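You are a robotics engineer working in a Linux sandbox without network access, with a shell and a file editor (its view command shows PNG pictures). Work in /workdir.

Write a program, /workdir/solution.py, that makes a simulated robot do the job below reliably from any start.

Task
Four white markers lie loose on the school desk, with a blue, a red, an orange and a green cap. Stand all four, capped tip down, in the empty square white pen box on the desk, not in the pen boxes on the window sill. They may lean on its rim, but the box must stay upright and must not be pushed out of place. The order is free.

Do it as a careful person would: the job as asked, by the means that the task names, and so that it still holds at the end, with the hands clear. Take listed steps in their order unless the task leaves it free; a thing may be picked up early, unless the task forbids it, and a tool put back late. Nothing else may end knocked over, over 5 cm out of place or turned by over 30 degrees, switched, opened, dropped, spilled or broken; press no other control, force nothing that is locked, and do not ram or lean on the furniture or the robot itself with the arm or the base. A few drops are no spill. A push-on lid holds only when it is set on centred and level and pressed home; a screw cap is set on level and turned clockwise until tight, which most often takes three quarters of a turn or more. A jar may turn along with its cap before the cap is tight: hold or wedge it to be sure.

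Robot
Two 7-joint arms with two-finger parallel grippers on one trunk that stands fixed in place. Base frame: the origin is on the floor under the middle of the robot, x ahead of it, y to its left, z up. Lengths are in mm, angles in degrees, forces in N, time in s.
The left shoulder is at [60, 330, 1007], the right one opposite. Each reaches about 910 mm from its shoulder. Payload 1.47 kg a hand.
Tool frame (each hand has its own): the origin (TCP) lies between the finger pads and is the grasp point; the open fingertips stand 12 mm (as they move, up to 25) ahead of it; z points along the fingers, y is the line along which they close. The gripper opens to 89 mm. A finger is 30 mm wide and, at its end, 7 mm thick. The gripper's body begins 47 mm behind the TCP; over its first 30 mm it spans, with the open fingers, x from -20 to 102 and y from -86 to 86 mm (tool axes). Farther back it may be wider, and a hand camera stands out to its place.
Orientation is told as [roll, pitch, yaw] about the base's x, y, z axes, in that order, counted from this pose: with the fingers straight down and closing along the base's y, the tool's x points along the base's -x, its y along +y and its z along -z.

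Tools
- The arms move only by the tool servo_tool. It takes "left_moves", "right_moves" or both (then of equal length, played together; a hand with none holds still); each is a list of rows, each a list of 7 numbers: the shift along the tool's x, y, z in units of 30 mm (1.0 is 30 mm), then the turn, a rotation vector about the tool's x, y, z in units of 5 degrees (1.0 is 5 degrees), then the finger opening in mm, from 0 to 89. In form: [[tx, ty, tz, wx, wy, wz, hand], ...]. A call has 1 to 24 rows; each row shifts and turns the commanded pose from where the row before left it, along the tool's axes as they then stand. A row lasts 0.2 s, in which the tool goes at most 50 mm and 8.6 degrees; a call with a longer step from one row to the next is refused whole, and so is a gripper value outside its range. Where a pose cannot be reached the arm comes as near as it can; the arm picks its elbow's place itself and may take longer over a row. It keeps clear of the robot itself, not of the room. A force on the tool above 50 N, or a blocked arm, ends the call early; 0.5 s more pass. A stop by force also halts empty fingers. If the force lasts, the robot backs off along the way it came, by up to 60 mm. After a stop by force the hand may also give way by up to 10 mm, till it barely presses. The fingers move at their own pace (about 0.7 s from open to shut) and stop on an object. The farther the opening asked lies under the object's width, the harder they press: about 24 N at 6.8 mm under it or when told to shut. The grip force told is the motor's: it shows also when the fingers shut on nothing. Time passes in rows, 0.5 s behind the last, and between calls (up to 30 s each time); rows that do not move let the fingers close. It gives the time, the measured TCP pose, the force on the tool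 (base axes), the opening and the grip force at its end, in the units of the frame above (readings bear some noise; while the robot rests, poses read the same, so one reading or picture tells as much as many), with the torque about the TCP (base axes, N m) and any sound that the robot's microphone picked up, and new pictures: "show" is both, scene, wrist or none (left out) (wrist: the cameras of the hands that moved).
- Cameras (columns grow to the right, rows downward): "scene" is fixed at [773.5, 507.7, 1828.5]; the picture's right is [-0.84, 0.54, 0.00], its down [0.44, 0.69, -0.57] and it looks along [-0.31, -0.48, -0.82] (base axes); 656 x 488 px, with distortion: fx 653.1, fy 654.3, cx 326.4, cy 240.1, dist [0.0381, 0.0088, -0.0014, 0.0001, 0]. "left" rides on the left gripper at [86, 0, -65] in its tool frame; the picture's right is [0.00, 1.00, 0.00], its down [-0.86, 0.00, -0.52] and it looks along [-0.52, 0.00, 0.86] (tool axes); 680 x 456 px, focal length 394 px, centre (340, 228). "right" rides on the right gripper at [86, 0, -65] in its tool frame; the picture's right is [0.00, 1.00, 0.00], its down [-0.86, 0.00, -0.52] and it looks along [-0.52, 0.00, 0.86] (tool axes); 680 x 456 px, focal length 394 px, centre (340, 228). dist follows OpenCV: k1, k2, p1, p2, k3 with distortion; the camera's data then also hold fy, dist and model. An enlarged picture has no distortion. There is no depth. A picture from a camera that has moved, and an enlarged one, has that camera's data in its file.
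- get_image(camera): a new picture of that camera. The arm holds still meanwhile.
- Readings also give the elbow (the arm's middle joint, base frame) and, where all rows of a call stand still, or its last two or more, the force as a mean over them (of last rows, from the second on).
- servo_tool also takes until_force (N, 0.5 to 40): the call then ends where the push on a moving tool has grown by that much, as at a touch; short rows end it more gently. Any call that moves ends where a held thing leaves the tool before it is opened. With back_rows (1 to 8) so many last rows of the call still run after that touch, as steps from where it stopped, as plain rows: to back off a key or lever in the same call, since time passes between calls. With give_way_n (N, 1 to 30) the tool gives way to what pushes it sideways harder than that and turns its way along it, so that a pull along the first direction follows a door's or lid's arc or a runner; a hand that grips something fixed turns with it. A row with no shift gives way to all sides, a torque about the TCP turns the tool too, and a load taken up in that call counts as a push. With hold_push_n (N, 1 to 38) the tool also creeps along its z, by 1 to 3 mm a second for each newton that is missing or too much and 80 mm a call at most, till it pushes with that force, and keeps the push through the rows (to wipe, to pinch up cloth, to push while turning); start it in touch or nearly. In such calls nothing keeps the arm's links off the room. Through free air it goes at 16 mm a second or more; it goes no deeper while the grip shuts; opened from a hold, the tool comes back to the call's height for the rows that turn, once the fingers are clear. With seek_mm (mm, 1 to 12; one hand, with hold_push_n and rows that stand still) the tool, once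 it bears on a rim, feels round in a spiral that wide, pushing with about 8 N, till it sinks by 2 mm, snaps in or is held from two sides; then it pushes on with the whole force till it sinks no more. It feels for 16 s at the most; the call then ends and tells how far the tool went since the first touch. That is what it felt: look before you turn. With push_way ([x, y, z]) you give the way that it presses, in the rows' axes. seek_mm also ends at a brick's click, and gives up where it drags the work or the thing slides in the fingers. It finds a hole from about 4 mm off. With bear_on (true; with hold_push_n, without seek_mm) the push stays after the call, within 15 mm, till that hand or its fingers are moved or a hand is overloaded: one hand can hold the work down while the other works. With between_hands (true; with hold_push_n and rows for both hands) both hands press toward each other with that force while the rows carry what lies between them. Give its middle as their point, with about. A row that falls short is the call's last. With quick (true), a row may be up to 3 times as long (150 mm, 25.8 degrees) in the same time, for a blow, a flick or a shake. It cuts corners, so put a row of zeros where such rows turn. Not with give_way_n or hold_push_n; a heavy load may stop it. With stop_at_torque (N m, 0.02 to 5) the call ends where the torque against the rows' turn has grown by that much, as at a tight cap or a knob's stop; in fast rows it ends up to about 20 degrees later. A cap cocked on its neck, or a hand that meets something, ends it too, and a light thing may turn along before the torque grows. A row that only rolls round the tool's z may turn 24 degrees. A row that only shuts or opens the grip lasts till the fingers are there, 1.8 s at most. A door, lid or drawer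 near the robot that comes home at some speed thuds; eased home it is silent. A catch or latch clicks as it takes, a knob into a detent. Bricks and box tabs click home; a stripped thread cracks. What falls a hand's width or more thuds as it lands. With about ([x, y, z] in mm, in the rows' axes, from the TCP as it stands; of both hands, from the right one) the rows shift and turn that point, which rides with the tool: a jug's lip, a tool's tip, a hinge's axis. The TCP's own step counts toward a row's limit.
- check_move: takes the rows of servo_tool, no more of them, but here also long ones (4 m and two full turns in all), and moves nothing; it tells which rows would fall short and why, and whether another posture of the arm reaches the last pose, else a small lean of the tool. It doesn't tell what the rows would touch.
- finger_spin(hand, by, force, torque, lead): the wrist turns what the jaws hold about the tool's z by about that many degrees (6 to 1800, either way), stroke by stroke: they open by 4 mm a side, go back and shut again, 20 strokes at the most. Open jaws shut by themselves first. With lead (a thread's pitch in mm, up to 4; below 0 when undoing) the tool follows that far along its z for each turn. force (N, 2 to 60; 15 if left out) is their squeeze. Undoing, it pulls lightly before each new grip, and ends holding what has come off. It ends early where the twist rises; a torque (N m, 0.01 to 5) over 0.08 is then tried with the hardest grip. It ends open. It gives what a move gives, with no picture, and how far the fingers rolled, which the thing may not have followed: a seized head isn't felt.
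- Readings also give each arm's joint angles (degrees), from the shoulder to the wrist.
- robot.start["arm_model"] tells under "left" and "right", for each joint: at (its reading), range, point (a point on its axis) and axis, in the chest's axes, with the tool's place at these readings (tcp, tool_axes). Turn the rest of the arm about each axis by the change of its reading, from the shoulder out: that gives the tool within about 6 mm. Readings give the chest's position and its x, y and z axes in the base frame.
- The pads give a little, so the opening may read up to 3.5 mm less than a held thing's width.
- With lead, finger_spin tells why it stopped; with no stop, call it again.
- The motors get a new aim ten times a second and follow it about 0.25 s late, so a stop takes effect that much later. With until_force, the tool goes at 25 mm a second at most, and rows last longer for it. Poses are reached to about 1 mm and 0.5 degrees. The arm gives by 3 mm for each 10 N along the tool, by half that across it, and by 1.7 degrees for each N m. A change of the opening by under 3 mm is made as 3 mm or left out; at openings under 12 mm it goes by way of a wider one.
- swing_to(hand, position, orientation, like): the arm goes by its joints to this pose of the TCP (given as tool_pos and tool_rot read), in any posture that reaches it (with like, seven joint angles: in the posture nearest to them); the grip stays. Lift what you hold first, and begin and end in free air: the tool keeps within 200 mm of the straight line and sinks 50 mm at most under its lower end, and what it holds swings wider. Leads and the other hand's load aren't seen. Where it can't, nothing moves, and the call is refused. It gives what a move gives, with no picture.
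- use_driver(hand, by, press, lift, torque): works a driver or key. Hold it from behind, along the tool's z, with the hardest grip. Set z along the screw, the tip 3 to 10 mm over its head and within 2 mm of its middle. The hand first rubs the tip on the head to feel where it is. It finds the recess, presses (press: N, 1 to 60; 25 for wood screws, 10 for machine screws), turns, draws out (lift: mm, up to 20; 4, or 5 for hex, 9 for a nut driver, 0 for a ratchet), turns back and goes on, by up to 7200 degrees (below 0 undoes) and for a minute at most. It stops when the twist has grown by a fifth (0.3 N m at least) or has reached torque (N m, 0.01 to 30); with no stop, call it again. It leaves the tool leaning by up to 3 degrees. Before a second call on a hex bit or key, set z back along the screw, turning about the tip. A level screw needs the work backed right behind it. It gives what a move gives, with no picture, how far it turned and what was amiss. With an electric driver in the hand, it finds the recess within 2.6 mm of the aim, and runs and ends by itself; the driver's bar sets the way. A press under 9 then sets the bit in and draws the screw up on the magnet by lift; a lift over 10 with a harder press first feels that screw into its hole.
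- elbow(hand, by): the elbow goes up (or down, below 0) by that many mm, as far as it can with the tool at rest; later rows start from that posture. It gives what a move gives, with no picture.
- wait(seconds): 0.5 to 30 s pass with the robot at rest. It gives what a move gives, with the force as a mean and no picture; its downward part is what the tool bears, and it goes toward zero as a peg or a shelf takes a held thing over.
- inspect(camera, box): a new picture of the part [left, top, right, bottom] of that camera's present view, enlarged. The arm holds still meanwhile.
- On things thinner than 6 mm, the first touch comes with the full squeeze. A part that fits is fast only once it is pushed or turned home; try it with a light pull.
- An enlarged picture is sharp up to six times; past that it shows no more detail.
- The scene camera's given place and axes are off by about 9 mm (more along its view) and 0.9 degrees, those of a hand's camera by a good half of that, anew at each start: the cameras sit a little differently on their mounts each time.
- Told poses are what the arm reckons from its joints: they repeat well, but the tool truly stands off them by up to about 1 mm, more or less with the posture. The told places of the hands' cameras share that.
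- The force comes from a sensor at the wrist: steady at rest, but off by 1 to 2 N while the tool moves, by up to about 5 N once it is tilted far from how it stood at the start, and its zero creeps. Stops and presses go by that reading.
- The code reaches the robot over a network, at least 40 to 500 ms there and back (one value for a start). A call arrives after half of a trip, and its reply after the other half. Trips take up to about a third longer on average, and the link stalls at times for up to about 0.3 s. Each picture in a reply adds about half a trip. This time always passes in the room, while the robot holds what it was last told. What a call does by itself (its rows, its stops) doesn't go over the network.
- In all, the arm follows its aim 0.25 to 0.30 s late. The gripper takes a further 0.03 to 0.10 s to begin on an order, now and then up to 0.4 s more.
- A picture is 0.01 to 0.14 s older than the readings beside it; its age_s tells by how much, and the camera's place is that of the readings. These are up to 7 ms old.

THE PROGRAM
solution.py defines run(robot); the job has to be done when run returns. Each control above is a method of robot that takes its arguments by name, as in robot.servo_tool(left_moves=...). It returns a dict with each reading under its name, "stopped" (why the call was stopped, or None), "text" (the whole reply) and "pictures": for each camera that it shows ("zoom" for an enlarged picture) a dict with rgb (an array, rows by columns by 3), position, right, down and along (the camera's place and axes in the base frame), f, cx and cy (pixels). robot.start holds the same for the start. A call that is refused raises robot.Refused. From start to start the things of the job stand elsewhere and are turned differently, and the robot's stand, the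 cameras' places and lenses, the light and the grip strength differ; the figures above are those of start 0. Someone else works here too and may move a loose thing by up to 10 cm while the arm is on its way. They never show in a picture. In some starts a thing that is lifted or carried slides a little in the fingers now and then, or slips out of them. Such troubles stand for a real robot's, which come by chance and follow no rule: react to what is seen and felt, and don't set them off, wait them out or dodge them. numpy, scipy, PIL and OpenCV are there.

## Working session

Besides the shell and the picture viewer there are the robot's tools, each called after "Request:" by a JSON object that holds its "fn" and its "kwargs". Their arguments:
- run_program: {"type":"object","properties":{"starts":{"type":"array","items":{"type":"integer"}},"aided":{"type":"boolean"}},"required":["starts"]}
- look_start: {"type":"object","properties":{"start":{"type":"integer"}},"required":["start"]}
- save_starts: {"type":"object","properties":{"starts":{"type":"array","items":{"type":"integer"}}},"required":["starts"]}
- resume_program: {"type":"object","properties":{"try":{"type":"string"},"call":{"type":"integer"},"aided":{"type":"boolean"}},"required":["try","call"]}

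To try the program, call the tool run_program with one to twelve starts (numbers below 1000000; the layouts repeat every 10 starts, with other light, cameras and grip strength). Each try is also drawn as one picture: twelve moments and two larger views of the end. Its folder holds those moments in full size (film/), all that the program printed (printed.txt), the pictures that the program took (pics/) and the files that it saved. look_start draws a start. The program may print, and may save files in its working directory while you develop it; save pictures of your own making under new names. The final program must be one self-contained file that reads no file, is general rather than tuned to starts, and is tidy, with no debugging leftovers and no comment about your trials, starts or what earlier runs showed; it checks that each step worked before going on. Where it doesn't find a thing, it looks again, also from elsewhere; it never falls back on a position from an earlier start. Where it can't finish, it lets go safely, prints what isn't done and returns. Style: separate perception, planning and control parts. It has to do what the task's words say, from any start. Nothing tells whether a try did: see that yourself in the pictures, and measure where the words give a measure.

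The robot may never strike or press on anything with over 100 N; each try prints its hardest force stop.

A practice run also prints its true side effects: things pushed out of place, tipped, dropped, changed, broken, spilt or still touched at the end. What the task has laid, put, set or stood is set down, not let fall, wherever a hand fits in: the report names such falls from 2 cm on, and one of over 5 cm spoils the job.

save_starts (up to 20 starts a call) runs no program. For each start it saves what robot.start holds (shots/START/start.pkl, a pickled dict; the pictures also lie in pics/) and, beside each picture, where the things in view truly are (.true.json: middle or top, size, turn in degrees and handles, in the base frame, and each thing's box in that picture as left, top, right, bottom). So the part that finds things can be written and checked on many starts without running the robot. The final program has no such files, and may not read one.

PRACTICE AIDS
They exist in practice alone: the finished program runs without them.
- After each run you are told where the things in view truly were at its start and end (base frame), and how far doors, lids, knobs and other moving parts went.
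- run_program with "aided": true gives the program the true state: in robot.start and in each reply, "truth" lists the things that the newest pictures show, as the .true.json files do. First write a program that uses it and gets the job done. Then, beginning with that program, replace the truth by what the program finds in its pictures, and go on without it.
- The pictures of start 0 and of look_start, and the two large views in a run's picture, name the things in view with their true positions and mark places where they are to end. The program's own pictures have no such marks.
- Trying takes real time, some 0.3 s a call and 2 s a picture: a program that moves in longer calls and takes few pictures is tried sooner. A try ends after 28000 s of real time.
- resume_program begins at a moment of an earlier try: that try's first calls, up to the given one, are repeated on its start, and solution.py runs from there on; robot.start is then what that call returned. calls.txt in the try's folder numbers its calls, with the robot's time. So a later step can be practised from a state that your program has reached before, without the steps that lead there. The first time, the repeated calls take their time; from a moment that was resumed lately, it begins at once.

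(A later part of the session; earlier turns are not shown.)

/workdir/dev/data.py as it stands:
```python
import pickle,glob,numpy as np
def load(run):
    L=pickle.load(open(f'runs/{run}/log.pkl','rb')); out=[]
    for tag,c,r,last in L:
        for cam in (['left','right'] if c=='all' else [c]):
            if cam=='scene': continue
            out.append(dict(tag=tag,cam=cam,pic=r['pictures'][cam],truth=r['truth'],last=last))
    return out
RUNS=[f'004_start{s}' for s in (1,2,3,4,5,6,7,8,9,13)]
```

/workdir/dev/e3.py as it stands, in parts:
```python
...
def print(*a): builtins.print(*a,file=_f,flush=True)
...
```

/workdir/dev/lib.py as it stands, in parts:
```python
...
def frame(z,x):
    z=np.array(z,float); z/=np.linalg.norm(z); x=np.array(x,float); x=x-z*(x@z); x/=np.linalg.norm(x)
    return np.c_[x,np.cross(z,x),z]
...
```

```bash
cd /workdir; cat > dev/ext.py <<'E'
import pickle,json,numpy as np,cv2
R=[]
for s in range(60):
    d=pickle.load(open(f'shots/{s}/start.pkl','rb'))
    for c in ['left','right']:
        T=json.load(open(f'shots/{s}/pics/000_{c}.true.json'))['things']
        bb=np.array([t['box'] for t in T if t['name'] in('marker','white pen box')]); x0,y0=bb[:,:2].min(0); x1,y1=bb[:,2:].max(0)
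        im=d['pictures'][c]['rgb']; x0=int(np.clip(x0-15,0,680-380)); y0=int(np.clip(y0-15,0,456-260))
        crop=im[y0:y0+260,x0:x0+380]; w=np.median(im[int(bb[:,1].min())+20:int(bb[:,1].min())+120,x0:x0+380].reshape(-1,3),0)
        R.append((s,c,w,crop,cv2.Laplacian(cv2.cvtColor(crop,7),cv2.CV_32F).std(),crop.mean(2)[20:120].std()))
sel=[]
for key in [lambda r:r[2].sum(),lambda r:r[2][0]/r[2][2],lambda r:r[4]]:
    o=sorted(R,key=key); sel+=o[:2]+o[-3:]
ims=[]
for r in sel:
    im=r[3][:,:,::-1].copy(); cv2.putText(im,f'{r[0]}{r[1][0]} {r[2].astype(int)}',(5,250),0,.6,(0,255,0),2); ims.append(im)
cv2.imwrite('dev/m.png',np.vstack([np.hstack(ims[i:i+5]) for i in (0,5,10)]))
E
python3 dev/ext.py
```

```text
(no output)
```

View /workdir/dev/m.png

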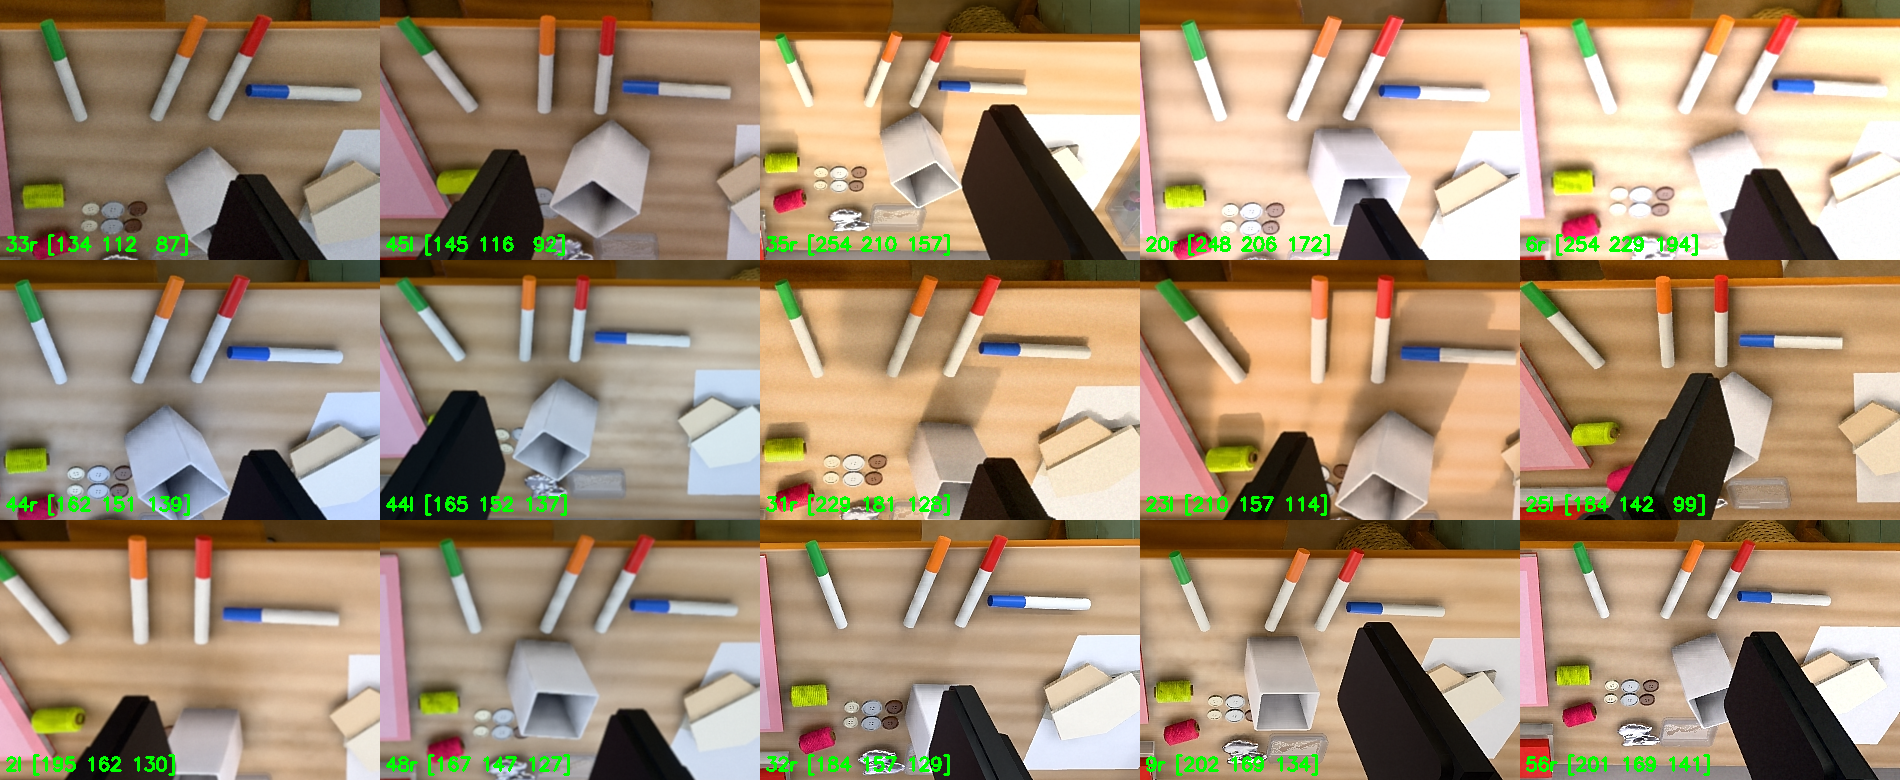

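```bash
cd /workdir; cat > src/a_head.py <<'E'
"""Stand the four markers, cap down, in the white pen box on the desk.

Each marker is pinched near its tail from above, tipped upright low over the desk, carried over
the box and set down on the box's floor so that it leans into a place of its own. The free hand
watches the box and the marker from the side. Lengths are in mm and angles in degrees.
"""
import itertools
from dataclasses import dataclass

import cv2
import numpy as np
from scipy.optimize import least_squares
from scipy.spatial.transform import Rotation

# ======================================================================================
# Shapes and geometry
# ======================================================================================

HANDS = ("left", "right")
SIDE = {"left": 1, "right": -1}
OTHER = {"left": "right", "right": "left"}
COLOURS = ("red", "orange", "green", "blue")
UP = np.array([0.0, 0.0, 1.0])

MARKER_LENGTH, CAP_LENGTH, MARKER_RADIUS = 129.0, 43.0, 8.0
BOX_HALF, BOX_HEIGHT, BOX_WALL, BOX_FLOOR = 37.5, 100.0, 2.5, 3.5

TOOL_DOWN = np.diag([-1.0, 1.0, -1.0])
CAMERA_PLACE = np.array([86.0, 0.0, -65.0])
CAMERA_AXES = np.array([[0.0, 1.0, 0.0], [-0.8556, 0.0, -0.5176], [-0.5176, 0.0, 0.8556]]).T


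def unit(v):
    v = np.asarray(v, float)
    return v / np.maximum(np.linalg.norm(v, axis=-1, keepdims=True), 1e-9)


def dot(a, b):
    return (a * b).sum(-1, keepdims=True)


def heading(yaw):
    """The level unit vector(s) at this yaw."""
    a = np.radians(yaw)
    return np.stack([np.cos(a), np.sin(a), np.zeros_like(a)], -1)


def yaw_of(v):
    return float(np.degrees(np.arctan2(v[1], v[0])))


def wrap(angle, period=360.0):
    return (angle + period / 2) % period - period / 2


def turn(axis, angle):
    return Rotation.from_rotvec(unit(axis) * np.radians(angle)).as_matrix()


def turn_between(a, b):
    """The smallest rotation that takes the unit vector a to b."""
    return turn(np.cross(a, b), np.degrees(np.arccos(np.clip(a @ b, -1, 1))))


def grid(*ranges):
    return np.stack(np.meshgrid(*ranges, indexing="ij"), -1).reshape(-1, len(ranges)).astype(float)


def ramp(x, low, high):
    """0 at low, 1 at high, straight in between."""
    return np.clip((x - low) / (high - low), 0, 1)


@dataclass
class Pose:
    """A place and its axes (the columns) in the base frame."""
    place: np.ndarray
    axes: np.ndarray

    def to_base(self, points):
        return points @ self.axes.T + self.place

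    def to_local(self, points):
        return (points - self.place) @ self.axes

    def shifted(self, by):
        return Pose(self.place + by, self.axes)

    def apart(self, other):
        """Distance and angle to another pose."""
        angle = Rotation.from_matrix(self.axes.T @ other.axes).magnitude()
        return float(np.linalg.norm(other.place - self.place)), float(np.degrees(angle))

    def way_to(self, other, step, angle_step):
        """Evenly spaced poses from here (left out) to another pose."""
        distance, angle = self.apart(other)
        count = int(max(1, np.ceil(distance / step), np.ceil(angle / angle_step)))
        spin = Rotation.from_matrix(self.axes.T @ other.axes).as_rotvec()
        return [Pose(self.place + (other.place - self.place) * t,
                     self.axes @ Rotation.from_rotvec(spin * t).as_matrix())
                for t in np.arange(1, count + 1) / count]


@dataclass
class Marker:
    """The middle of the cap's end, and the direction from there to the tail."""
    tip: np.ndarray
    axis: np.ndarray

    def at(self, along):
        return self.tip + np.multiply.outer(along, self.axis)

    @property
    def middle(self):
        return self.at(MARKER_LENGTH / 2)

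    def to_base(self, pose):
        return Marker(pose.to_base(self.tip), pose.axes @ self.axis)

    def to_local(self, pose):
        return Marker(pose.to_local(self.tip), self.axis @ pose.axes)

    def apart(self, other):
        """How far the ends lie from another marker's, at the most."""
        ends = np.array([0.0, MARKER_LENGTH])
        return float(np.linalg.norm(self.at(ends) - other.at(ends), axis=1).max())


@dataclass
class Box:
    """The middle of the pen box's underside, and the yaw of one of its sides."""
    foot: np.ndarray
    yaw: float

    @property
    def pose(self):
        return Pose(self.foot, turn(UP, self.yaw))


def fingertip_ahead(opening):
    """How far the fingertips stand ahead of the TCP."""
    return 25.0 - 13.0 * (opening / 89.0) ** 2.7


def hand_blocks(opening):
    """The hand as blocks [lowest corner, highest corner] in its tool frame, fingers first."""
    gap, end = opening / 2, fingertip_ahead(opening)
    finger = np.array([[[-15, gap, end - 11], [15, gap + 7, end]],
                       [[-15, gap, end - 45], [15, gap + 14, end - 11]],
                       [[-15, gap + 4, -47], [15, gap + 20, end - 36]],
                       [[-8, gap + 14, -70], [8, min(gap + 54, 86), end - 52]]])
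    mirrored = np.sort(finger * [1, -1, 1], axis=1)
    body = np.array([[[-20, -57, -77], [28, 57, -47]],
                     [[-28, -55, -110], [32, 55, -77]],
                     [[-38, -60, -180], [38, 60, -110]],
                     [[-57, -18, -125], [-28, 18, -84]],
                     [[32, -7, -132], [80, 7, -92]],
                     [[78, -16, -80], [103, 16, -65]],
                     [[78, -16, -101], [111, 16, -80]]])
    return np.concatenate([finger, mirrored, body])


FINGER_BLOCKS = 8


def block_corners(blocks):
    pick = grid([0, 1], [0, 1], [0, 1])
    return blocks[:, :1] * (1 - pick) + blocks[:, 1:] * pick

E
cat > src/b_perc.py <<'E'

# ======================================================================================
# Perception
# ======================================================================================

CAP_HUES = {"red": (0, 11), "orange": (24, 11), "green": (132, 35), "blue": (224, 20)}
MARKER_SEEN, BOX_SEEN = 0.55, 0.55


class Camera:
    """What is learned about a hand camera: how it sits on its mount, and its colour cast."""

    def __init__(self):
        self.shift, self.twist, self.white = np.zeros(3), np.zeros(3), np.ones(3, np.float32)

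    def learn_white(self, views):
        """White is the least warm of the bright and nearly grey colours in view."""
        pixels = np.concatenate([cv2.blur(v.rgb, (3, 3))[::3, ::3].reshape(-1, 3) for v in views]) + 1.0
        red, green, blue = np.log(pixels).T
        warmth, tint = red - blue, green - (red + blue) / 2
        grey = (np.abs(tint) < 0.06) & (warmth > -0.35) & (green > np.median(green)) & (pixels.max(1) < 252)
        if grey.sum() > 100:
            low, high = np.percentile(warmth[grey], [2, 12])
            white = pixels[grey & (warmth >= low) & (warmth <= high)].mean(0)
            self.white = (white / white.mean()).astype(np.float32)
        for view in views:
            view.layers.clear()


class View:
    """One picture of a hand camera. Hands in the picture are masked out."""

    def __init__(self, picture, camera, hands):
        self.rgb = np.ascontiguousarray(picture["rgb"])
        self.camera, self.hands = camera, hands
        self.f, self.centre = float(picture["f"]), np.array([picture["cx"], picture["cy"]]) - 0.5
        self.told = Pose(np.array(picture["position"], float),
                         np.array([picture["right"], picture["down"], picture["along"]], float).T)
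        self.layers = {}

    @property
    def pose(self):
        twist = Rotation.from_rotvec(self.camera.twist, degrees=True).as_matrix()
        return Pose(self.told.to_base(self.camera.shift), self.told.axes @ twist)

    def project(self, points):
        local = self.pose.to_local(points)
        pixels = local[..., :2] * (self.f / np.maximum(local[..., 2:], 1.0)) + self.centre
        return np.where(local[..., 2:] > 1.0, np.clip(pixels, -2000, 2000), -2000).astype(np.float32)

    def on_level(self, pixels, height):
        """Where the rays of these pixels come down to a height; those that don't are left out."""
        pose = self.pose
        rays = np.c_[(pixels - self.centre) / self.f, np.ones(len(pixels))] @ pose.axes.T
        rays = rays[rays[:, 2] < -0.2]
        return pose.place + rays * (height - pose.place[2]) / rays[:, 2:]

    def layer(self, name, blur=0.0):
        """The picture as 'colour', 'open' (not hidden by a hand), 'white' or a cap's colour."""
        if (name, blur) not in self.layers:
            self.layers[name, blur] = (cv2.GaussianBlur(self.layer(name), (0, 0), blur) if blur
                                       else self._make_layer(name).astype(np.float32))
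        return self.layers[name, blur]

    def sample(self, name, pixels, blur=0.0):
        flat = pixels.reshape(-1, 2)
        padded = np.concatenate([flat, np.zeros((-len(flat) % 512, 2), np.float32)]).reshape(-1, 512, 2)
        layer = self.layer(name, blur)
        values = cv2.remap(layer, padded, None, cv2.INTER_LINEAR)
        return values.reshape(-1, *layer.shape[2:])[:len(flat)].reshape(*pixels.shape[:-1], *layer.shape[2:])

    def _make_layer(self, name):
        if name == "colour":
            return self.rgb / self.camera.white
        if name == "open":
            return self._not_hidden()
        colour = self.layer("colour", 0.8)
        if name == "white":
            red, green, blue = np.moveaxis(np.log(colour + 4), -1, 0)
            return (ramp(red - blue, 0.42, 0.2) * ramp(red - blue, -0.45, -0.25)
                    * ramp(np.abs(green - (red + blue) / 2), 0.16, 0.08) * ramp(colour[..., 1], 15, 35))
        hue, saturation, value = np.moveaxis(cv2.cvtColor(colour, cv2.COLOR_RGB2HSV), -1, 0)
        middle, spread = CAP_HUES[name]
        return (ramp(np.abs(wrap(hue - middle)), spread + 3, spread - 3)
                * ramp(saturation, 0.38, 0.55) * ramp(value, 25, 50))

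    def _not_hidden(self):
        hidden = np.zeros(self.rgb.shape[:2], np.uint8)
        for pose, opening in self.hands:
            for corners in pose.to_base(block_corners(hand_blocks(opening))):
                if self.pose.to_local(corners)[:, 2].min() > 25:
                    cv2.fillConvexPoly(hidden, cv2.convexHull(self.project(corners).astype(np.int32)), 1)
        hidden = cv2.dilate(hidden, np.ones((5, 5), np.uint8))
        hidden[[0, -1]] = hidden[:, [0, -1]] = 1
        return 1 - hidden

    def share(self, name, points):
        """Per row of points: the sum of a layer over those in sight, and their number."""
        pixels = self.project(points)
        seen = self.sample("open", pixels)
        return np.stack([(self.sample(name, pixels) * seen).sum(-1), seen.sum(-1)])

    def contrast(self, points, across, band, weight=1.0):
        """Per row of edge points: the summed contrast across those in sight, and their number."""
        scale = self.f / np.linalg.norm(points[0].mean(0) - self.pose.place)
        band = max(band, 1.0 / scale)
        blur = max(0.7, 2 ** round(np.log2(band * scale / 2)))
        pixels = self.project(np.stack([points - across * band, points + across * band]))
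        inner, outer = self.sample("colour", pixels, blur)
        seen = self.sample("open", pixels).min(0) * weight
        change = np.linalg.norm(inner - outer, axis=-1) / ((inner + outer).mean(-1) / 2 + 25)
        return np.stack([(change / (change + 0.3) * seen).sum(-1), seen.sum(-1)])


# ---- The cameras' mounts and the desk's height, from points seen in several pictures ----

class Matches:
    """Pairs of pixels that show the same point in two of the views."""

    def __init__(self, views):
        self.views = views
        sift = cv2.SIFT_create(2000, contrastThreshold=0.01)
        features = []
        for view in views:
            mask = cv2.erode(view.layer("open").astype(np.uint8), np.ones((15, 15), np.uint8))
            points, marks = sift.detectAndCompute(cv2.cvtColor(view.rgb, cv2.COLOR_RGB2GRAY), mask)
            marks = np.zeros((0, 128), np.float32) if marks is None else marks
            features.append(([(np.array(p.pt) - 0.25 - view.centre) / view.f for p in points],
                             np.sqrt(marks / (marks.sum(1, keepdims=True) + 1e-6))))
        rows = []
        for (i, a), (j, b) in itertools.combinations(enumerate(features), 2):
            if min(len(a[0]), len(b[0])) > 1 and views[i].told.apart(views[j].told)[0] > 30:
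                rows += [[i, *a[0][best.queryIdx], 1, j, *b[0][best.trainIdx], 1]
                         for best, second in cv2.BFMatcher().knnMatch(a[1], b[1], k=2)
                         if best.distance < 0.8 * second.distance]
        self.rows = np.array(rows).reshape(-1, 2, 4)

    def rays(self):
        poses = [view.pose for view in self.views]
        index = self.rows[..., 0].astype(int)
        axes, places = np.array([p.axes for p in poses])[index], np.array([p.place for p in poses])[index]
        return places, unit(np.einsum("nkij,nkj->nki", axes, self.rows[..., 1:]))

    def misses(self):
        """By how many pixels the two rays of each pair miss each other."""
        places, rays = self.rays()
        base = places[:, 1] - places[:, 0]
        spread = np.sqrt((np.cross(rays, base[:, None]) ** 2).sum((1, 2)))
        return self.views[0].f * dot(np.cross(rays[:, 0], rays[:, 1]), base)[:, 0] / spread

    def points(self):
        places, rays = self.rays()
        normal = np.cross(rays[:, 0], rays[:, 1])
        along = dot(np.cross(places[:, 1] - places[:, 0], rays[:, 1]), normal) / (dot(normal, normal) + 1e-9)
        return (places[:, 0] + rays[:, 0] * along)[(np.abs(self.misses()) < 1.5) & (along[:, 0] > 0)]


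def calibrate(cameras, views):
    """Correct the cameras' mounts so that the views agree. Gives the points that they show."""
    matches = Matches(views)
    matches.rows = matches.rows[np.abs(matches.misses()) < 20]
    usual = np.tile([4, 4, 4, 0.4, 0.4, 0.4], len(cameras))

    def errors(x, tolerance):
        for camera, mount in zip(cameras, (x * usual).reshape(-1, 6)):
            camera.shift, camera.twist = mount[:3], mount[3:]
        return np.r_[np.arctan(matches.misses() / tolerance), x / 2]

    x = np.zeros(len(usual))
    for tolerance in (5, 2, 1):
        x = least_squares(errors, x, args=(tolerance,), max_nfev=30).x
    errors(x, 1)
    return matches.points()


def likely_levels(points):
    """The heights at which most of the points lie, the fullest first."""
    heights, levels = points[:, 2], []
    while len(heights) >= 5 and len(levels) < 3:
        near = np.abs(heights - heights[:, None]) < 8
        levels.append(float(np.median(heights[near[near.sum(1).argmax()]])))
        heights = heights[np.abs(heights - levels[-1]) > 30]
    return levels


# ---- Fitting a known shape to pictures ----

def mean_of(sums, least):
    """The mean from (sum, number) pairs; it fades where fewer than `least` points are in sight."""
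    total, number = sum(sums)
    return total / np.maximum(number, least)


def climb(score, start, steps, band):
    """Refine parameters on ever finer grids. score(rows of parameters, band of the edges)."""
    best, steps = np.array(start, float), np.array(steps, float)
    offsets = grid(*[(-2, -1, 0, 1, 2) if step else (0,) for step in steps])
    offsets = offsets[np.argsort(np.abs(offsets).sum(1), kind="stable")]
    for shrink in (1, 2, 4, 8):
        tried = best + offsets * steps / shrink
        best = tried[score(tried, max(band / shrink, 0.6)).argmax()]
    return best


def peaks(rows, scores, count, apart):
    """The best rows that differ from each other by more than `apart` in some column."""
    found = []
    while len(rows) and len(found) < count:
        found.append(rows[scores.argmax()])
        keep = (np.abs(rows - found[-1]) > apart).any(1)
        rows, scores = rows[keep], scores[keep]
    return found


def marker_colours(views, colour, tips, axes):
    """0..1 for each supposed marker: a cap of that colour and width on a white barrel."""
    tips, axes = tips[:, None], axes[:, None]
    cap = tips + axes * np.linspace(5, CAP_LENGTH - 3, 6)[:, None]
    barrel = tips + axes * np.linspace(CAP_LENGTH + 5, MARKER_LENGTH - 8, 7)[:, None]
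    inside, beside, white = [], [], []
    for view in views:
        flank = unit(np.cross(axes, view.pose.place - tips)) * (MARKER_RADIUS + 5)
        inside.append(view.share(colour, cap))
        beside.append(view.share(colour, np.concatenate([cap - flank, cap + flank], 1)))
        white.append(view.share("white", barrel))
    return mean_of(inside, 1) * (1 - 0.8 * mean_of(beside, 1)), mean_of(white, 3)


def marker_edges(views, tips, axes, band):
    """0..1 for each supposed marker: the contrast along its outline and the cap's border."""
    tips, axes = tips[:, None], axes[:, None]
    spine = tips + axes * np.linspace(4, MARKER_LENGTH - 4, 14)[:, None]
    arc = np.radians([-36, -18, 0, 18, 36])[:, None]
    sums = []
    for view in views:
        to_eye = view.pose.place - tips
        ahead = dot(to_eye, axes)
        near = unit(to_eye - axes * ahead)
        side = np.cross(axes, near)
        graze = np.minimum(MARKER_RADIUS / dot(to_eye, near), 0.9)
        edges = [(spine + out * MARKER_RADIUS, out)
                 for out in (near * graze + sign * side * np.sqrt(1 - graze ** 2) for sign in (-1, 1))]
        for along, face in ((0, np.sign(ahead)), (CAP_LENGTH, 1), (MARKER_LENGTH, np.sign(MARKER_LENGTH - ahead))):
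            rim = face * near * np.cos(arc) + side * np.sin(arc)
            edges.append((tips + axes * along + rim * MARKER_RADIUS, axes))
        points = np.concatenate([p for p, _ in edges], 1)
        across = np.concatenate([np.broadcast_to(out, p.shape) for p, out in edges], 1)
        sums.append(view.contrast(points, across, band))
    return mean_of(sums, 12)


def lying(rows):
    """Rows of [middle x, y, z, yaw] as tips and axes."""
    axes = heading(rows[:, 3])
    return rows[:, :3] - axes * MARKER_LENGTH / 2, axes


def fit_lying_marker(views, colour, guess, free_height=False):
    """Refine a marker that lies level. Gives it and how well it matches (0..1)."""
    def score(rows, band):
        cap, barrel = marker_colours(views, colour, *lying(rows))
        return marker_edges(views, *lying(rows), band) + 0.1 * (cap + barrel)

    row = climb(score, [*guess.middle, yaw_of(guess.axis)], [3, 3, 4 * free_height, 2.5], 3.0)
    tips, axes = lying(row[None])
    cap, barrel = marker_colours(views, colour, tips, axes)
    match = cap * barrel * ramp(marker_edges(views, tips, axes, 2.0), 0.25, 0.5)
    return Marker(tips[0], axes[0]), float(match[0])


def find_lying_marker(views, colour, desk, free_height=False):
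    """The marker of that colour on the desk, or None."""
    guesses, yaws = [], np.arange(0.0, 360.0, 6.0)
    for view in views:
        caps = view.layer(colour, 2.0) * view.layer("open") > 0.6
        places = view.on_level(np.argwhere(caps)[:, ::-1], desk + MARKER_RADIUS)
        places = places[np.unique((places[:, :2] // 5), axis=0, return_index=True)[1]]
        places = places[np.linalg.norm(places - view.pose.place, axis=1) < 800]
        white = view.share("white", places[:, None, None] + heading(yaws)[:, None] * [[35], [60], [85]])
        place, yaw = np.nonzero(mean_of([white], 2) > 0.5)
        if len(place):
            rows = np.c_[places[place] + heading(yaws[yaw]) * (MARKER_LENGTH - CAP_LENGTH) / 2, yaws[yaw]]
            guesses += peaks(rows, np.multiply(*marker_colours([view], colour, *lying(rows))), 4, 25)
    if not guesses:
        return None
    rows = np.array(guesses)
    scores = np.multiply(*marker_colours(views, colour, *lying(rows))) * marker_edges(views, *lying(rows), 4.0)
    tips, axes = lying(np.array(peaks(rows, scores, 3, 12)))
    marker, match = max((fit_lying_marker(views, colour, Marker(*guess), free_height) for guess in zip(tips, axes)),
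                        key=lambda fit: fit[1])
    return marker if match > MARKER_SEEN else None


def box_edges(views, rows, band):
    """0..1 for each row of [foot x, y, z, yaw]: the contrast along the box's edges in sight."""
    out = heading(rows[:, 3:] + [0, 90, 180, 270])[:, :, None]
    along = np.cross(UP, out)
    foot, top = rows[:, None, None, :3], UP * BOX_HEIGHT
    run = along * np.linspace(-28, 28, 5)[:, None]
    base = foot + out * BOX_HALF + run
    corner = foot + (out + along) * (BOX_HALF - 1) + UP * np.linspace(10, 90, 5)[:, None]
    sums = []
    for view in views:
        eye = view.pose.place
        facing = dot(eye - foot, out) > BOX_HALF
        edges = [(base + top - out * BOX_WALL * facing, along, np.ones_like(facing)),
                 (base, along, facing),
                 (corner, UP, facing != np.roll(facing, -1, axis=1))]
        points = np.concatenate([p for p, _, _ in edges], 2)
        across = np.concatenate([unit(np.cross(way, eye - p)) for p, way, _ in edges], 2)
        shown = np.concatenate([np.broadcast_to(s[..., 0], p.shape[:3]) for p, _, s in edges], 2)
        count = len(rows)
        sums.append(view.contrast(points.reshape(count, -1, 3), across.reshape(count, -1, 3), band,
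                                  shown.reshape(count, -1)))
    return mean_of(sums, 30)


def box_white(views, feet):
    """0..1 for each supposed foot: how white the space looks that the box would fill."""
    inside = grid([-18, 18], [-18, 18], [15, 50, 85])
    return mean_of([view.share("white", feet[:, None] + inside) for view in views], 8)


def fit_box(views, guess):
    """Refine an upright box. Gives it and how well it matches (0..1)."""
    row = climb(lambda rows, band: box_edges(views, rows, band), [*guess.foot, guess.yaw], [3, 3, 0, 4], 4.0)
    match = ramp(box_white(views, row[None, :3]), 0.2, 0.6) * ramp(box_edges(views, row[None], 2.0), 0.25, 0.5)
    return Box(row[:3], float(row[3])), float(match[0])


def find_box(views, around, radius):
    """The pen box standing on the desk within a radius of a point on it, or None."""
    offsets = grid(*[np.arange(-radius, radius + 1, 8)] * 2, [0])
    feet = around + offsets[np.linalg.norm(offsets, axis=1) <= radius]
    feet = feet[box_white(views, feet) > 0.5]
    if not len(feet):
        return None
    rows = np.concatenate([np.c_[feet, np.full(len(feet), yaw)] for yaw in range(0, 90, 10)])
    scores = np.concatenate([box_edges(views, part, 6.0) for part in np.array_split(rows, len(rows) // 1500 + 1)])
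    box, match = max((fit_box(views, Box(row[:3], row[3])) for row in peaks(rows, scores, 6, 15)),
                     key=lambda fit: fit[1])
    return box if match > BOX_SEEN else None

E
cat src/a_head.py src/b_perc.py > dev/P.py
cat > dev/t1.py <<'E'
import sys,time; sys.path.insert(0,'dev')
from data import *
from P import *
import P
def tool(last,h): return Pose(np.array(last[h+'_tool_pos']),Rotation.from_euler('xyz',last[h+'_tool_rot'],degrees=True).as_matrix()@TOOL_DOWN)
def mkviews(run):
    D=load(run); cams={h:Camera() for h in HANDS}
    for d in D: d['v']=View(d['pic'],cams[d['cam']],[(tool(d['last'],h),d['last'][h+'_finger_gap']) for h in HANDS])
    V=[d['v'] for d in D[:9]]
    for h in HANDS: cams[h].learn_white([v for v in V if v.camera is cams[h]])
    pts=calibrate(list(cams.values()),V)
    return D,cams,pts
def truths(d):
    ms=sorted({tuple(t['centre']) for t in d['truth'] if t['name']=='marker'},key=lambda c:c[1])
    b=[t for t in d['truth'] if t['name']=='white pen box'][0]
    return dict(zip(['green','orange','red','blue'],map(np.array,ms))),b
YAW=dict(green=9,orange=-6,red=-6,blue=86)
if __name__=='__main__':
  for run in RUNS:
    t0=time.time(); D,cams,pts=mkviews(run); V=[d['v'] for d in D[:9]]
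    T,b=truths(D[0]); lev=likely_levels(pts); t1=time.time()
    print(run,'levels',np.round(lev),len(pts),[(c.shift.round(1).tolist(),c.white.round(2).tolist()) for c in cams.values()][:0])
    s=''
    for c in COLOURS:
        m=find_lying_marker(V,c,lev[0],True)
        s+=f' {c[0]}:'+('None' if m is None else f'{(m.middle-T[c]).round(1)} {wrap(yaw_of(m.axis)-YAW[c]):.1f} m{fit_lying_marker(V,c,m)[1]:.2f}')
    t2=time.time()
    B=find_box(V,np.array([550,0,720.]),400)
    print('  ',s); print('   box',None if B is None else ((B.foot[:2]-b['centre'][:2]).round(1),round(wrap(B.yaw-b['yaw'],90),1),fit_box(V,B)[1]),'t',round(t1-t0,1),round(t2-t1,1),round(time.time()-t2,1))
E
python3 dev/t1.py
```

```text
004_start1 levels [721. 820. 756.] 721 []Traceback (most recent call last):
  File "/workdir/dev/t1.py", line 25, in <module>
    m=find_lying_marker(V,c,lev[0],True)
  File "/workdir/dev/P.py", line 448, in find_lying_marker
    white = view.share("white", places[:, None, None] + heading(yaws)[:, None] * [[35], [60], [85]])
  File "/workdir/dev/P.py", line 269, in share
    seen = self.sample("open", pixels)
  File "/workdir/dev/P.py", line 238, in sample
    values = cv2.remap(layer, padded, None, cv2.INTER_LINEAR)
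cv2.error: OpenCV(4.12.0) /io/opencv/modules/imgproc/src/imgwarp.cpp:1703: error: (-215:Assertion failed) !_map1.empty() in function 'remap'
```

```bash
cd /workdir; sed -i 's|np.zeros((-len(flat) % 512, 2), np.float32)|np.zeros((512 - len(flat) % 512, 2), np.float32)|' src/b_perc.py; cat src/a_head.py src/b_perc.py > dev/P.py; python3 dev/t1.py
```

```text
004_start1 levels [721. 820. 756.] 721 []
    r:[-1.4  1.6 -1.3] -5.1 m0.97 o:[-172.1  549.7   -3.3] -9.4 m0.57 g:[-0.6  1.1 -0.8] 10.6 m0.98 b:[-2.4  2.5 -1.3] 1.1 m0.95
   box (array([-1.9,  1.9]), 0.5, 1.0) t 0.9 3.3 1.7
004_start2 levels [725. 821. 760.] 601 []
    r:[0.2 2.3 0.1] -5.1 m0.98 o:[-142.9  488.4    7.6] 6.4 m0.68 g:[0.5 2.  0.1] 10.6 m0.94 b:[-0.3  2.9  0.6] 0.8 m0.99
   box (array([0.6, 2.1]), 0.0, 1.0) t 0.9 2.8 1.5
004_start3 levels [724. 821.  34.] 596 []
    r:[-0.3  1.4  0.4] -4.8 m0.99 o:[-0.1  1.1  0.4] -6.3 m0.60 g:[ 0.5  1.4 -0.1] 10.6 m0.98 b:[-1.1  1.8  0.9] 0.8 m0.95
   box (array([-0.4,  1.4]), -0.5, 1.0) t 1.0 2.9 1.5
004_start4 levels [725. 820. 192.] 889 []
    r:[-2.   1.7  1.8] -5.1 m0.98 o:None g:[-1.5  1.7  0.3] 10.6 m0.95 b:[-2.3  2.1  2.8] 0.5 m0.95
   box (array([-1.4,  0.6]), 0.0, 1.0) t 1.3 2.8 1.4
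004_start5 levels [724. 820.  -5.] 618 []
    r:[-1.2  1.5 -0.2] -5.1 m0.97 o:[-165.3  522.4    6.8] -1.2 m0.86 g:[-0.6  0.4 -0.7] 10.6 m0.96 b:[-1.8  2.1 -0.2] 0.8 m0.95
   box (array([-0.9,  1. ]), 0.5, 1.0) t 1.1 2.9 1.4
004_start6 levels [725. 686. 815.] 557 []
    r:[1.2 0.1 0.3] -5.1 m0.98 o:[-200.3  496.8   17.3] 3.8 m0.83 g:[ 1.8 -0.3 -0.7] 10.6 m0.95 b:[0.8 1.  0.3] 0.8 m0.95
   box (array([ 1.6, -0.1]), -0.5, 1.0) t 1.0 2.9 1.5
004_start7 levels [726. 786. 821.] 601 []
    r:[-0.8 -0.3 -0.3] -5.1 m0.98 o:[-0.4 -1.1 -0.3] -6.6 m0.61 g:[-0.8 -0.8 -0.8] 10.6 m0.97 b:[-1.3  0.4  0.7] 0.8 m0.96
   box (array([-301.1,  351.8]), -34.5, 1.0) t 1.1 3.1 1.8
004_start8 levels [726. 820. 424.] 834 []
    r:[-0.2 -0.5 -0.7] -5.1 m1.00 o:None g:[-0.1 -0.6 -0.7] 10.6 m0.98 b:[-0.5  0.2 -1.7] 0.5 m0.96
   box (array([-0.8, -1.2]), 0.5, 1.0) t 1.2 3.5 1.6
004_start9 levels [725. 685. 818.] 483 []
    r:[ 1.1  1.6 -1.3] -5.1 m0.97 o:[-180.5  527.     2.2] 7.0 m0.79 g:[1.4 1.6 0.2] 10.6 m0.98 b:[ 1.1  2.8 -1.3] 0.8 m0.96
   box (array([1. , 1.2]), -0.5, 1.0) t 1.0 4.0 1.6
004_start13 levels [725. 817. 758.] 622 []
    r:[-1.6  2.  -0.4] -5.4 m0.97 o:None g:[-2.   0.7 -2.9] 10.2 m0.94 b:[-1.6  1.   0.6] 0.8 m0.97
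   box (array([-1.5,  0.2]), -0.5, 1.0) t 1.1 3.3 1.6
```

```bash
cd /workdir; cat > dev/t2.py <<'E'
import sys; sys.path.insert(0,'dev')
from t1 import *
YAW=dict(green=19.6,orange=-12.4,red=-11.1,blue=86.8)
S={c:[] for c in COLOURS}; Wd=[];Bd=[];Bx=[]
for run in RUNS:
    D,cams,pts=mkviews(run); V=[d['v'] for d in D[:9]]; T,b=truths(D[0])
    line=run+' '+str([c.white.round(2).tolist() for c in cams.values()])[:0]
    for c in COLOURS:
        m=Marker(T[c]-heading(YAW[c])*64.5,heading(YAW[c])); m,q=fit_lying_marker(V,c,m)
        line+=f' {c[0]} e{marker_edges(V,m.tip[None],m.axis[None],2.)[0]:.2f} '+str(np.round(marker_colours(V,c,m.tip[None],m.axis[None]),2).ravel())
        for v in V:
            px=v.project(m.at(np.array([15.,25,35]))); 
            if v.sample('open',px).min()<1: continue
            S[c].append(cv2.cvtColor(v.sample('colour',px,.8).mean(0)[None,None],cv2.COLOR_RGB2HSV)[0,0])
            f=lambda p:(lambda k:np.log(k[0]/k[2]))(v.sample('colour',v.project(p),.8).mean(0)+4)
            Bd.append(f(m.at(np.array([60.,80,100]))))
            p=m.at(np.array([60.,80]))+np.cross(UP,m.axis)*-22
            if c=='green' and v.sample('open',v.project(p)).min()==1: Wd.append([f(p),*cv2.cvtColor(v.sample('colour',v.project(p),.8).mean(0)[None,None],cv2.COLOR_RGB2HSV)[0,0]])
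    B,q=fit_box(V,Box(np.array([*b['centre'][:2],720.]),b['yaw']))
    print(line,'box',box_edges(V,np.array([[*B.foot,B.yaw]]),2.).round(2),box_white(V,B.foot[None]).round(2))
pc=lambda a:np.percentile(a,[0,3,50,97,100],axis=0).T.round(2).tolist()
for c in S: a=np.array(S[c],float); a[:,0]=wrap(a[:,0]-90)+90 if c!='red' else wrap(a[:,0]); print(c,pc(a))
print('body',pc(np.array(Bd,float))); print('wood',pc(np.array(Wd,float)))
E
python3 dev/t2.py
```

```text
004_start1  r e0.72 [1.   0.97] o e0.71 [0.55 0.97] g e0.69 [1.   0.98] b e0.70 [0.98 0.97] box [0.58] [0.89]
004_start2  r e0.71 [1.   0.98] o e0.72 [0.56 0.98] g e0.70 [0.96 0.98] b e0.69 [1.   0.99] box [0.59] [0.98]
004_start3  r e0.74 [1.   0.99] o e0.73 [0.61 0.98] g e0.73 [1.   0.98] b e0.72 [0.98 0.95] box [0.65] [0.91]
004_start4  r e0.70 [1.   0.98] o e0.66 [0.48 0.98] g e0.65 [0.96 0.98] b e0.62 [0.96 0.94] box [0.6] [0.89]
004_start5  r e0.75 [1.   0.97] o e0.73 [0.56 0.97] g e0.72 [0.99 0.98] b e0.71 [0.99 0.97] box [0.66] [0.9]
004_start6  r e0.72 [1.   0.98] o e0.70 [0.47 0.98] g e0.69 [0.98 0.98] b e0.65 [0.98 0.96] box [0.58] [0.88]
004_start7  r e0.74 [1.   0.98] o e0.73 [0.61 0.98] g e0.71 [1.   0.98] b e0.70 [0.98 0.96] box [0.62] [0.83]
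004_start8  r e0.73 [1. 1.] o e0.72 [0.46 0.99] g e0.74 [0.99 1.  ] b e0.70 [1.   0.96] box [0.69] [0.84]
004_start9  r e0.70 [1.   0.97] o e0.73 [0.61 0.97] g e0.70 [0.99 0.98] b e0.62 [1.   0.97] box [0.59] [0.94]
004_start13  r e0.72 [1.   0.97] o e0.71 [0.52 0.97] g e0.71 [1.   0.98] b e0.71 [1.   0.97] box [0.69] [0.89]
red [[-0.31, -0.18, 2.3, 3.86, 4.12], [0.66, 0.71, 0.84, 0.9, 0.92], [170.4, 184.75, 210.49, 255.34, 256.05]]
orange [[17.3, 18.2, 24.92, 32.71, 37.65], [0.52, 0.57, 0.82, 0.91, 0.94], [200.65, 207.85, 239.93, 256.51, 260.67]]
green [[123.2, 123.74, 128.28, 132.22, 132.67], [0.55, 0.58, 0.69, 0.76, 0.77], [120.84, 124.31, 152.89, 203.08, 229.44]]
blue [[214.11, 216.74, 218.45, 221.09, 223.32], [0.57, 0.68, 0.81, 0.86, 0.88], [153.81, 158.37, 192.27, 241.84, 248.06]]
body [-0.02, 0.02, 0.05, 0.11, 0.15]
wood [[0.3, 0.35, 0.43, 0.51, 0.52], [29.67, 29.83, 31.7, 32.87, 38.33], [0.26, 0.3, 0.36, 0.41, 0.41], [136.63, 144.56, 179.89, 248.7, 255.3]]
```

```bash
cd /workdir; python3 - <<'E'
s=open('src/b_perc.py').read()
s=s.replace('''CAP_HUES = {"red": (0, 11), "orange": (24, 11), "green": (132, 35), "blue": (224, 20)}
MARKER_SEEN, BOX_SEEN = 0.55, 0.55''','''CAP_HUES = {"red": (0, 11), "orange": (26, 14), "green": (130, 30), "blue": (220, 20)}  # middle, spread
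MARKER_SEEN, BOX_SEEN = 0.42, 0.42  # the least match that counts''')
s=s.replace("ramp(saturation, 0.38, 0.55)","ramp(saturation, 0.42, 0.56)")
s=s.replace('''    """The mean from (sum, number) pairs; it fades where fewer than `least` points are in sight."""
    total, number = sum(sums)
    return total / np.maximum(number, least)''','''    """The mean from each view's (sum, number); it fades where too few points are in sight."""
    total, number = sum(sums)
    return total / np.maximum(number, least * np.sqrt(len(sums)))''')
s=s.replace('''    """0..1 for each supposed marker: a cap of that colour and width on a white barrel."""''','''    """0..1 for each supposed marker: how much its cap has that colour and its barrel is white."""''')
s=s.replace('''    inside, beside, white = [], [], []
    for view in views:
        flank = unit(np.cross(axes, view.pose.place - tips)) * (MARKER_RADIUS + 5)
        inside.append(view.share(colour, cap))
        beside.append(view.share(colour, np.concatenate([cap - flank, cap + flank], 1)))
        white.append(view.share("white", barrel))
    return mean_of(inside, 1) * (1 - 0.8 * mean_of(beside, 1)), mean_of(white, 3)''','''    return (mean_of([view.share(colour, cap) for view in views], 1),
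            mean_of([view.share("white", barrel) for view in views], 3))''')
s=s.replace("    return mean_of(sums, 12)\n","    return mean_of(sums, 20)\n")
s=s.replace('''def lying(rows):''','''def marker_match(views, colour, tips, axes, band):
    cap, barrel = marker_colours(views, colour, tips, axes)
    return cap * barrel * marker_edges(views, tips, axes, band)


def lying(rows):''')
s=s.replace('''    cap, barrel = marker_colours(views, colour, tips, axes)
    match = cap * barrel * ramp(marker_edges(views, tips, axes, 2.0), 0.25, 0.5)
    return Marker(tips[0], axes[0]), float(match[0])''','''    return Marker(tips[0], axes[0]), float(marker_match(views, colour, tips, axes, 2.0)[0])''')
s=s.replace("guesses += peaks(rows, np.multiply(*marker_colours([view], colour, *lying(rows))), 4, 25)","guesses += peaks(rows, marker_match([view], colour, *lying(rows), 5.0), 4, 25)")
s=s.replace('''    scores = np.multiply(*marker_colours(views, colour, *lying(rows))) * marker_edges(views, *lying(rows), 4.0)
    tips, axes = lying(np.array(peaks(rows, scores, 3, 12)))''','''    tips, axes = lying(np.array(peaks(rows, marker_match(views, colour, *lying(rows), 5.0), 3, 12)))''')
s=s.replace("np.nonzero(mean_of([white], 2) > 0.5)","np.nonzero(mean_of([white], 2) > 0.7)")
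s=s.replace("ramp(box_edges(views, row[None], 2.0), 0.25, 0.5)","box_edges(views, row[None], 2.0)")
open('src/b_perc.py','w').write(s)
s=open('dev/t1.py').read().replace("YAW=dict(green=9,orange=-6,red=-6,blue=86)","YAW=dict(green=19.6,orange=-12.4,red=-11.1,blue=86.8)").replace("fit_box(V,B)[1])","round(fit_box(V,B)[1],2))")
open('dev/t1.py','w').write(s)
E
cat src/a_head.py src/b_perc.py > dev/P.py; python3 dev/t1.py
```

```text
004_start1 levels [721. 820. 756.] 721 []
    r:[-1.6  1.6 -1.3] 0.0 m0.70 o:[-1.   0.9 -0.8] 0.1 m0.69 g:[-0.4  1.1 -0.8] -0.0 m0.67 b:[-2.4  2.5 -1.3] 0.3 m0.67
   box (array([-1.9,  1.8]), 0.5, 0.58) t 1.0 3.7 1.7
004_start2 levels [725. 821. 760.] 601 []
    r:[0.3 2.5 0.1] 0.0 m0.70 o:[0.3 1.8 0.1] 0.1 m0.70 g:[0.6 2.2 0.1] -0.3 m0.66 b:[-0.2  2.8  0.6] 0.3 m0.68
   box (array([0.6, 2.1]), 0.0, 0.59) t 1.1 3.3 1.7
004_start3 levels [724. 821.  34.] 596 []
    r:[-0.3  1.4  0.4] 0.3 m0.73 o:[0.  0.9 0.4] 0.1 m0.72 g:[ 0.1  1.2 -0.1] -0.0 m0.72 b:[-0.8  1.9  0.4] 0.1 m0.67
   box (array([-0.4,  1.4]), -0.5, 0.65) t 1.0 3.0 1.5
004_start4 levels [725. 820. 192.] 889 []
    r:[-2.1  1.9  1.8] 0.0 m0.71 o:[-1.6  1.3  1.8] -0.3 m0.63 g:[-1.5  1.7  0.3] -0.0 m0.62 b:[-2.3  2.1  2.8] -0.3 m0.61
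   box (array([-1.4,  0.6]), 0.0, 0.6) t 1.4 3.3 1.5
004_start5 levels [724. 820.  -5.] 618 []
    r:[-1.   1.5 -0.2] 0.0 m0.72 o:[-0.7  0.5 -0.2] 0.1 m0.71 g:[-0.6  0.4 -0.7] -0.0 m0.69 b:[-1.8  2.1 -0.2] 0.0 m0.68
   box (array([-0.9,  1. ]), 0.5, 0.66) t 1.1 3.2 1.6
004_start6 levels [725. 686. 815.] 557 []
    r:[1.2 0.2 0.3] 0.0 m0.71 o:[ 1.6 -0.5  0.3] 0.1 m0.68 g:[ 1.7 -0.  -0.2] -0.3 m0.66 b:[0.8 1.  0.3] 0.0 m0.62
   box (array([ 1.6, -0.1]), -0.5, 0.58) t 1.2 3.9 1.8
004_start7 levels [726. 786. 821.] 601 []
    r:[-0.6 -0.1 -0.3] 0.0 m0.73 o:[-0.6 -0.8 -0.3] -0.2 m0.72 g:[-0.9 -0.8 -0.8] -0.0 m0.70 b:[-1.3  0.5  0.7] 0.0 m0.67
   box (array([-0.5, -1.2]), 0.0, 0.61) t 1.2 3.3 1.9
004_start8 levels [726. 820. 424.] 834 []
    r:[-0.5 -0.6 -0.7] 0.0 m0.72 o:[ 0.1 -1.4 -0.7] -0.2 m0.71 g:[ 0.1 -0.5 -0.7] -0.0 m0.72 b:[-0.5  0.2 -1.7] -0.3 m0.67
   box (array([-0.8, -1.2]), 0.5, 0.69) t 1.3 3.5 1.5
004_start9 levels [725. 685. 818.] 483 []
    r:[ 1.1  1.6 -1.3] 0.0 m0.67 o:[ 1.5  1.3 -0.3] 0.1 m0.71 g:[1.4 1.6 0.2] -0.0 m0.68 b:[ 0.8  2.4 -0.8] 0.0 m0.60
   box (array([1. , 1.2]), -0.5, 0.59) t 0.8 3.8 1.4
004_start13 levels [725. 817. 758.] 622 []
    r:[-1.6  2.1 -0.9] -0.3 m0.71 o:[-1.7  1.1 -0.9] -0.2 m0.70 g:[-2.   0.7 -2.9] -0.3 m0.68 b:[-1.7  1.3  0.6] 0.0 m0.69
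   box (array([-1.8,  0.4]), -0.5, 0.69) t 0.9 3.0 1.5
```

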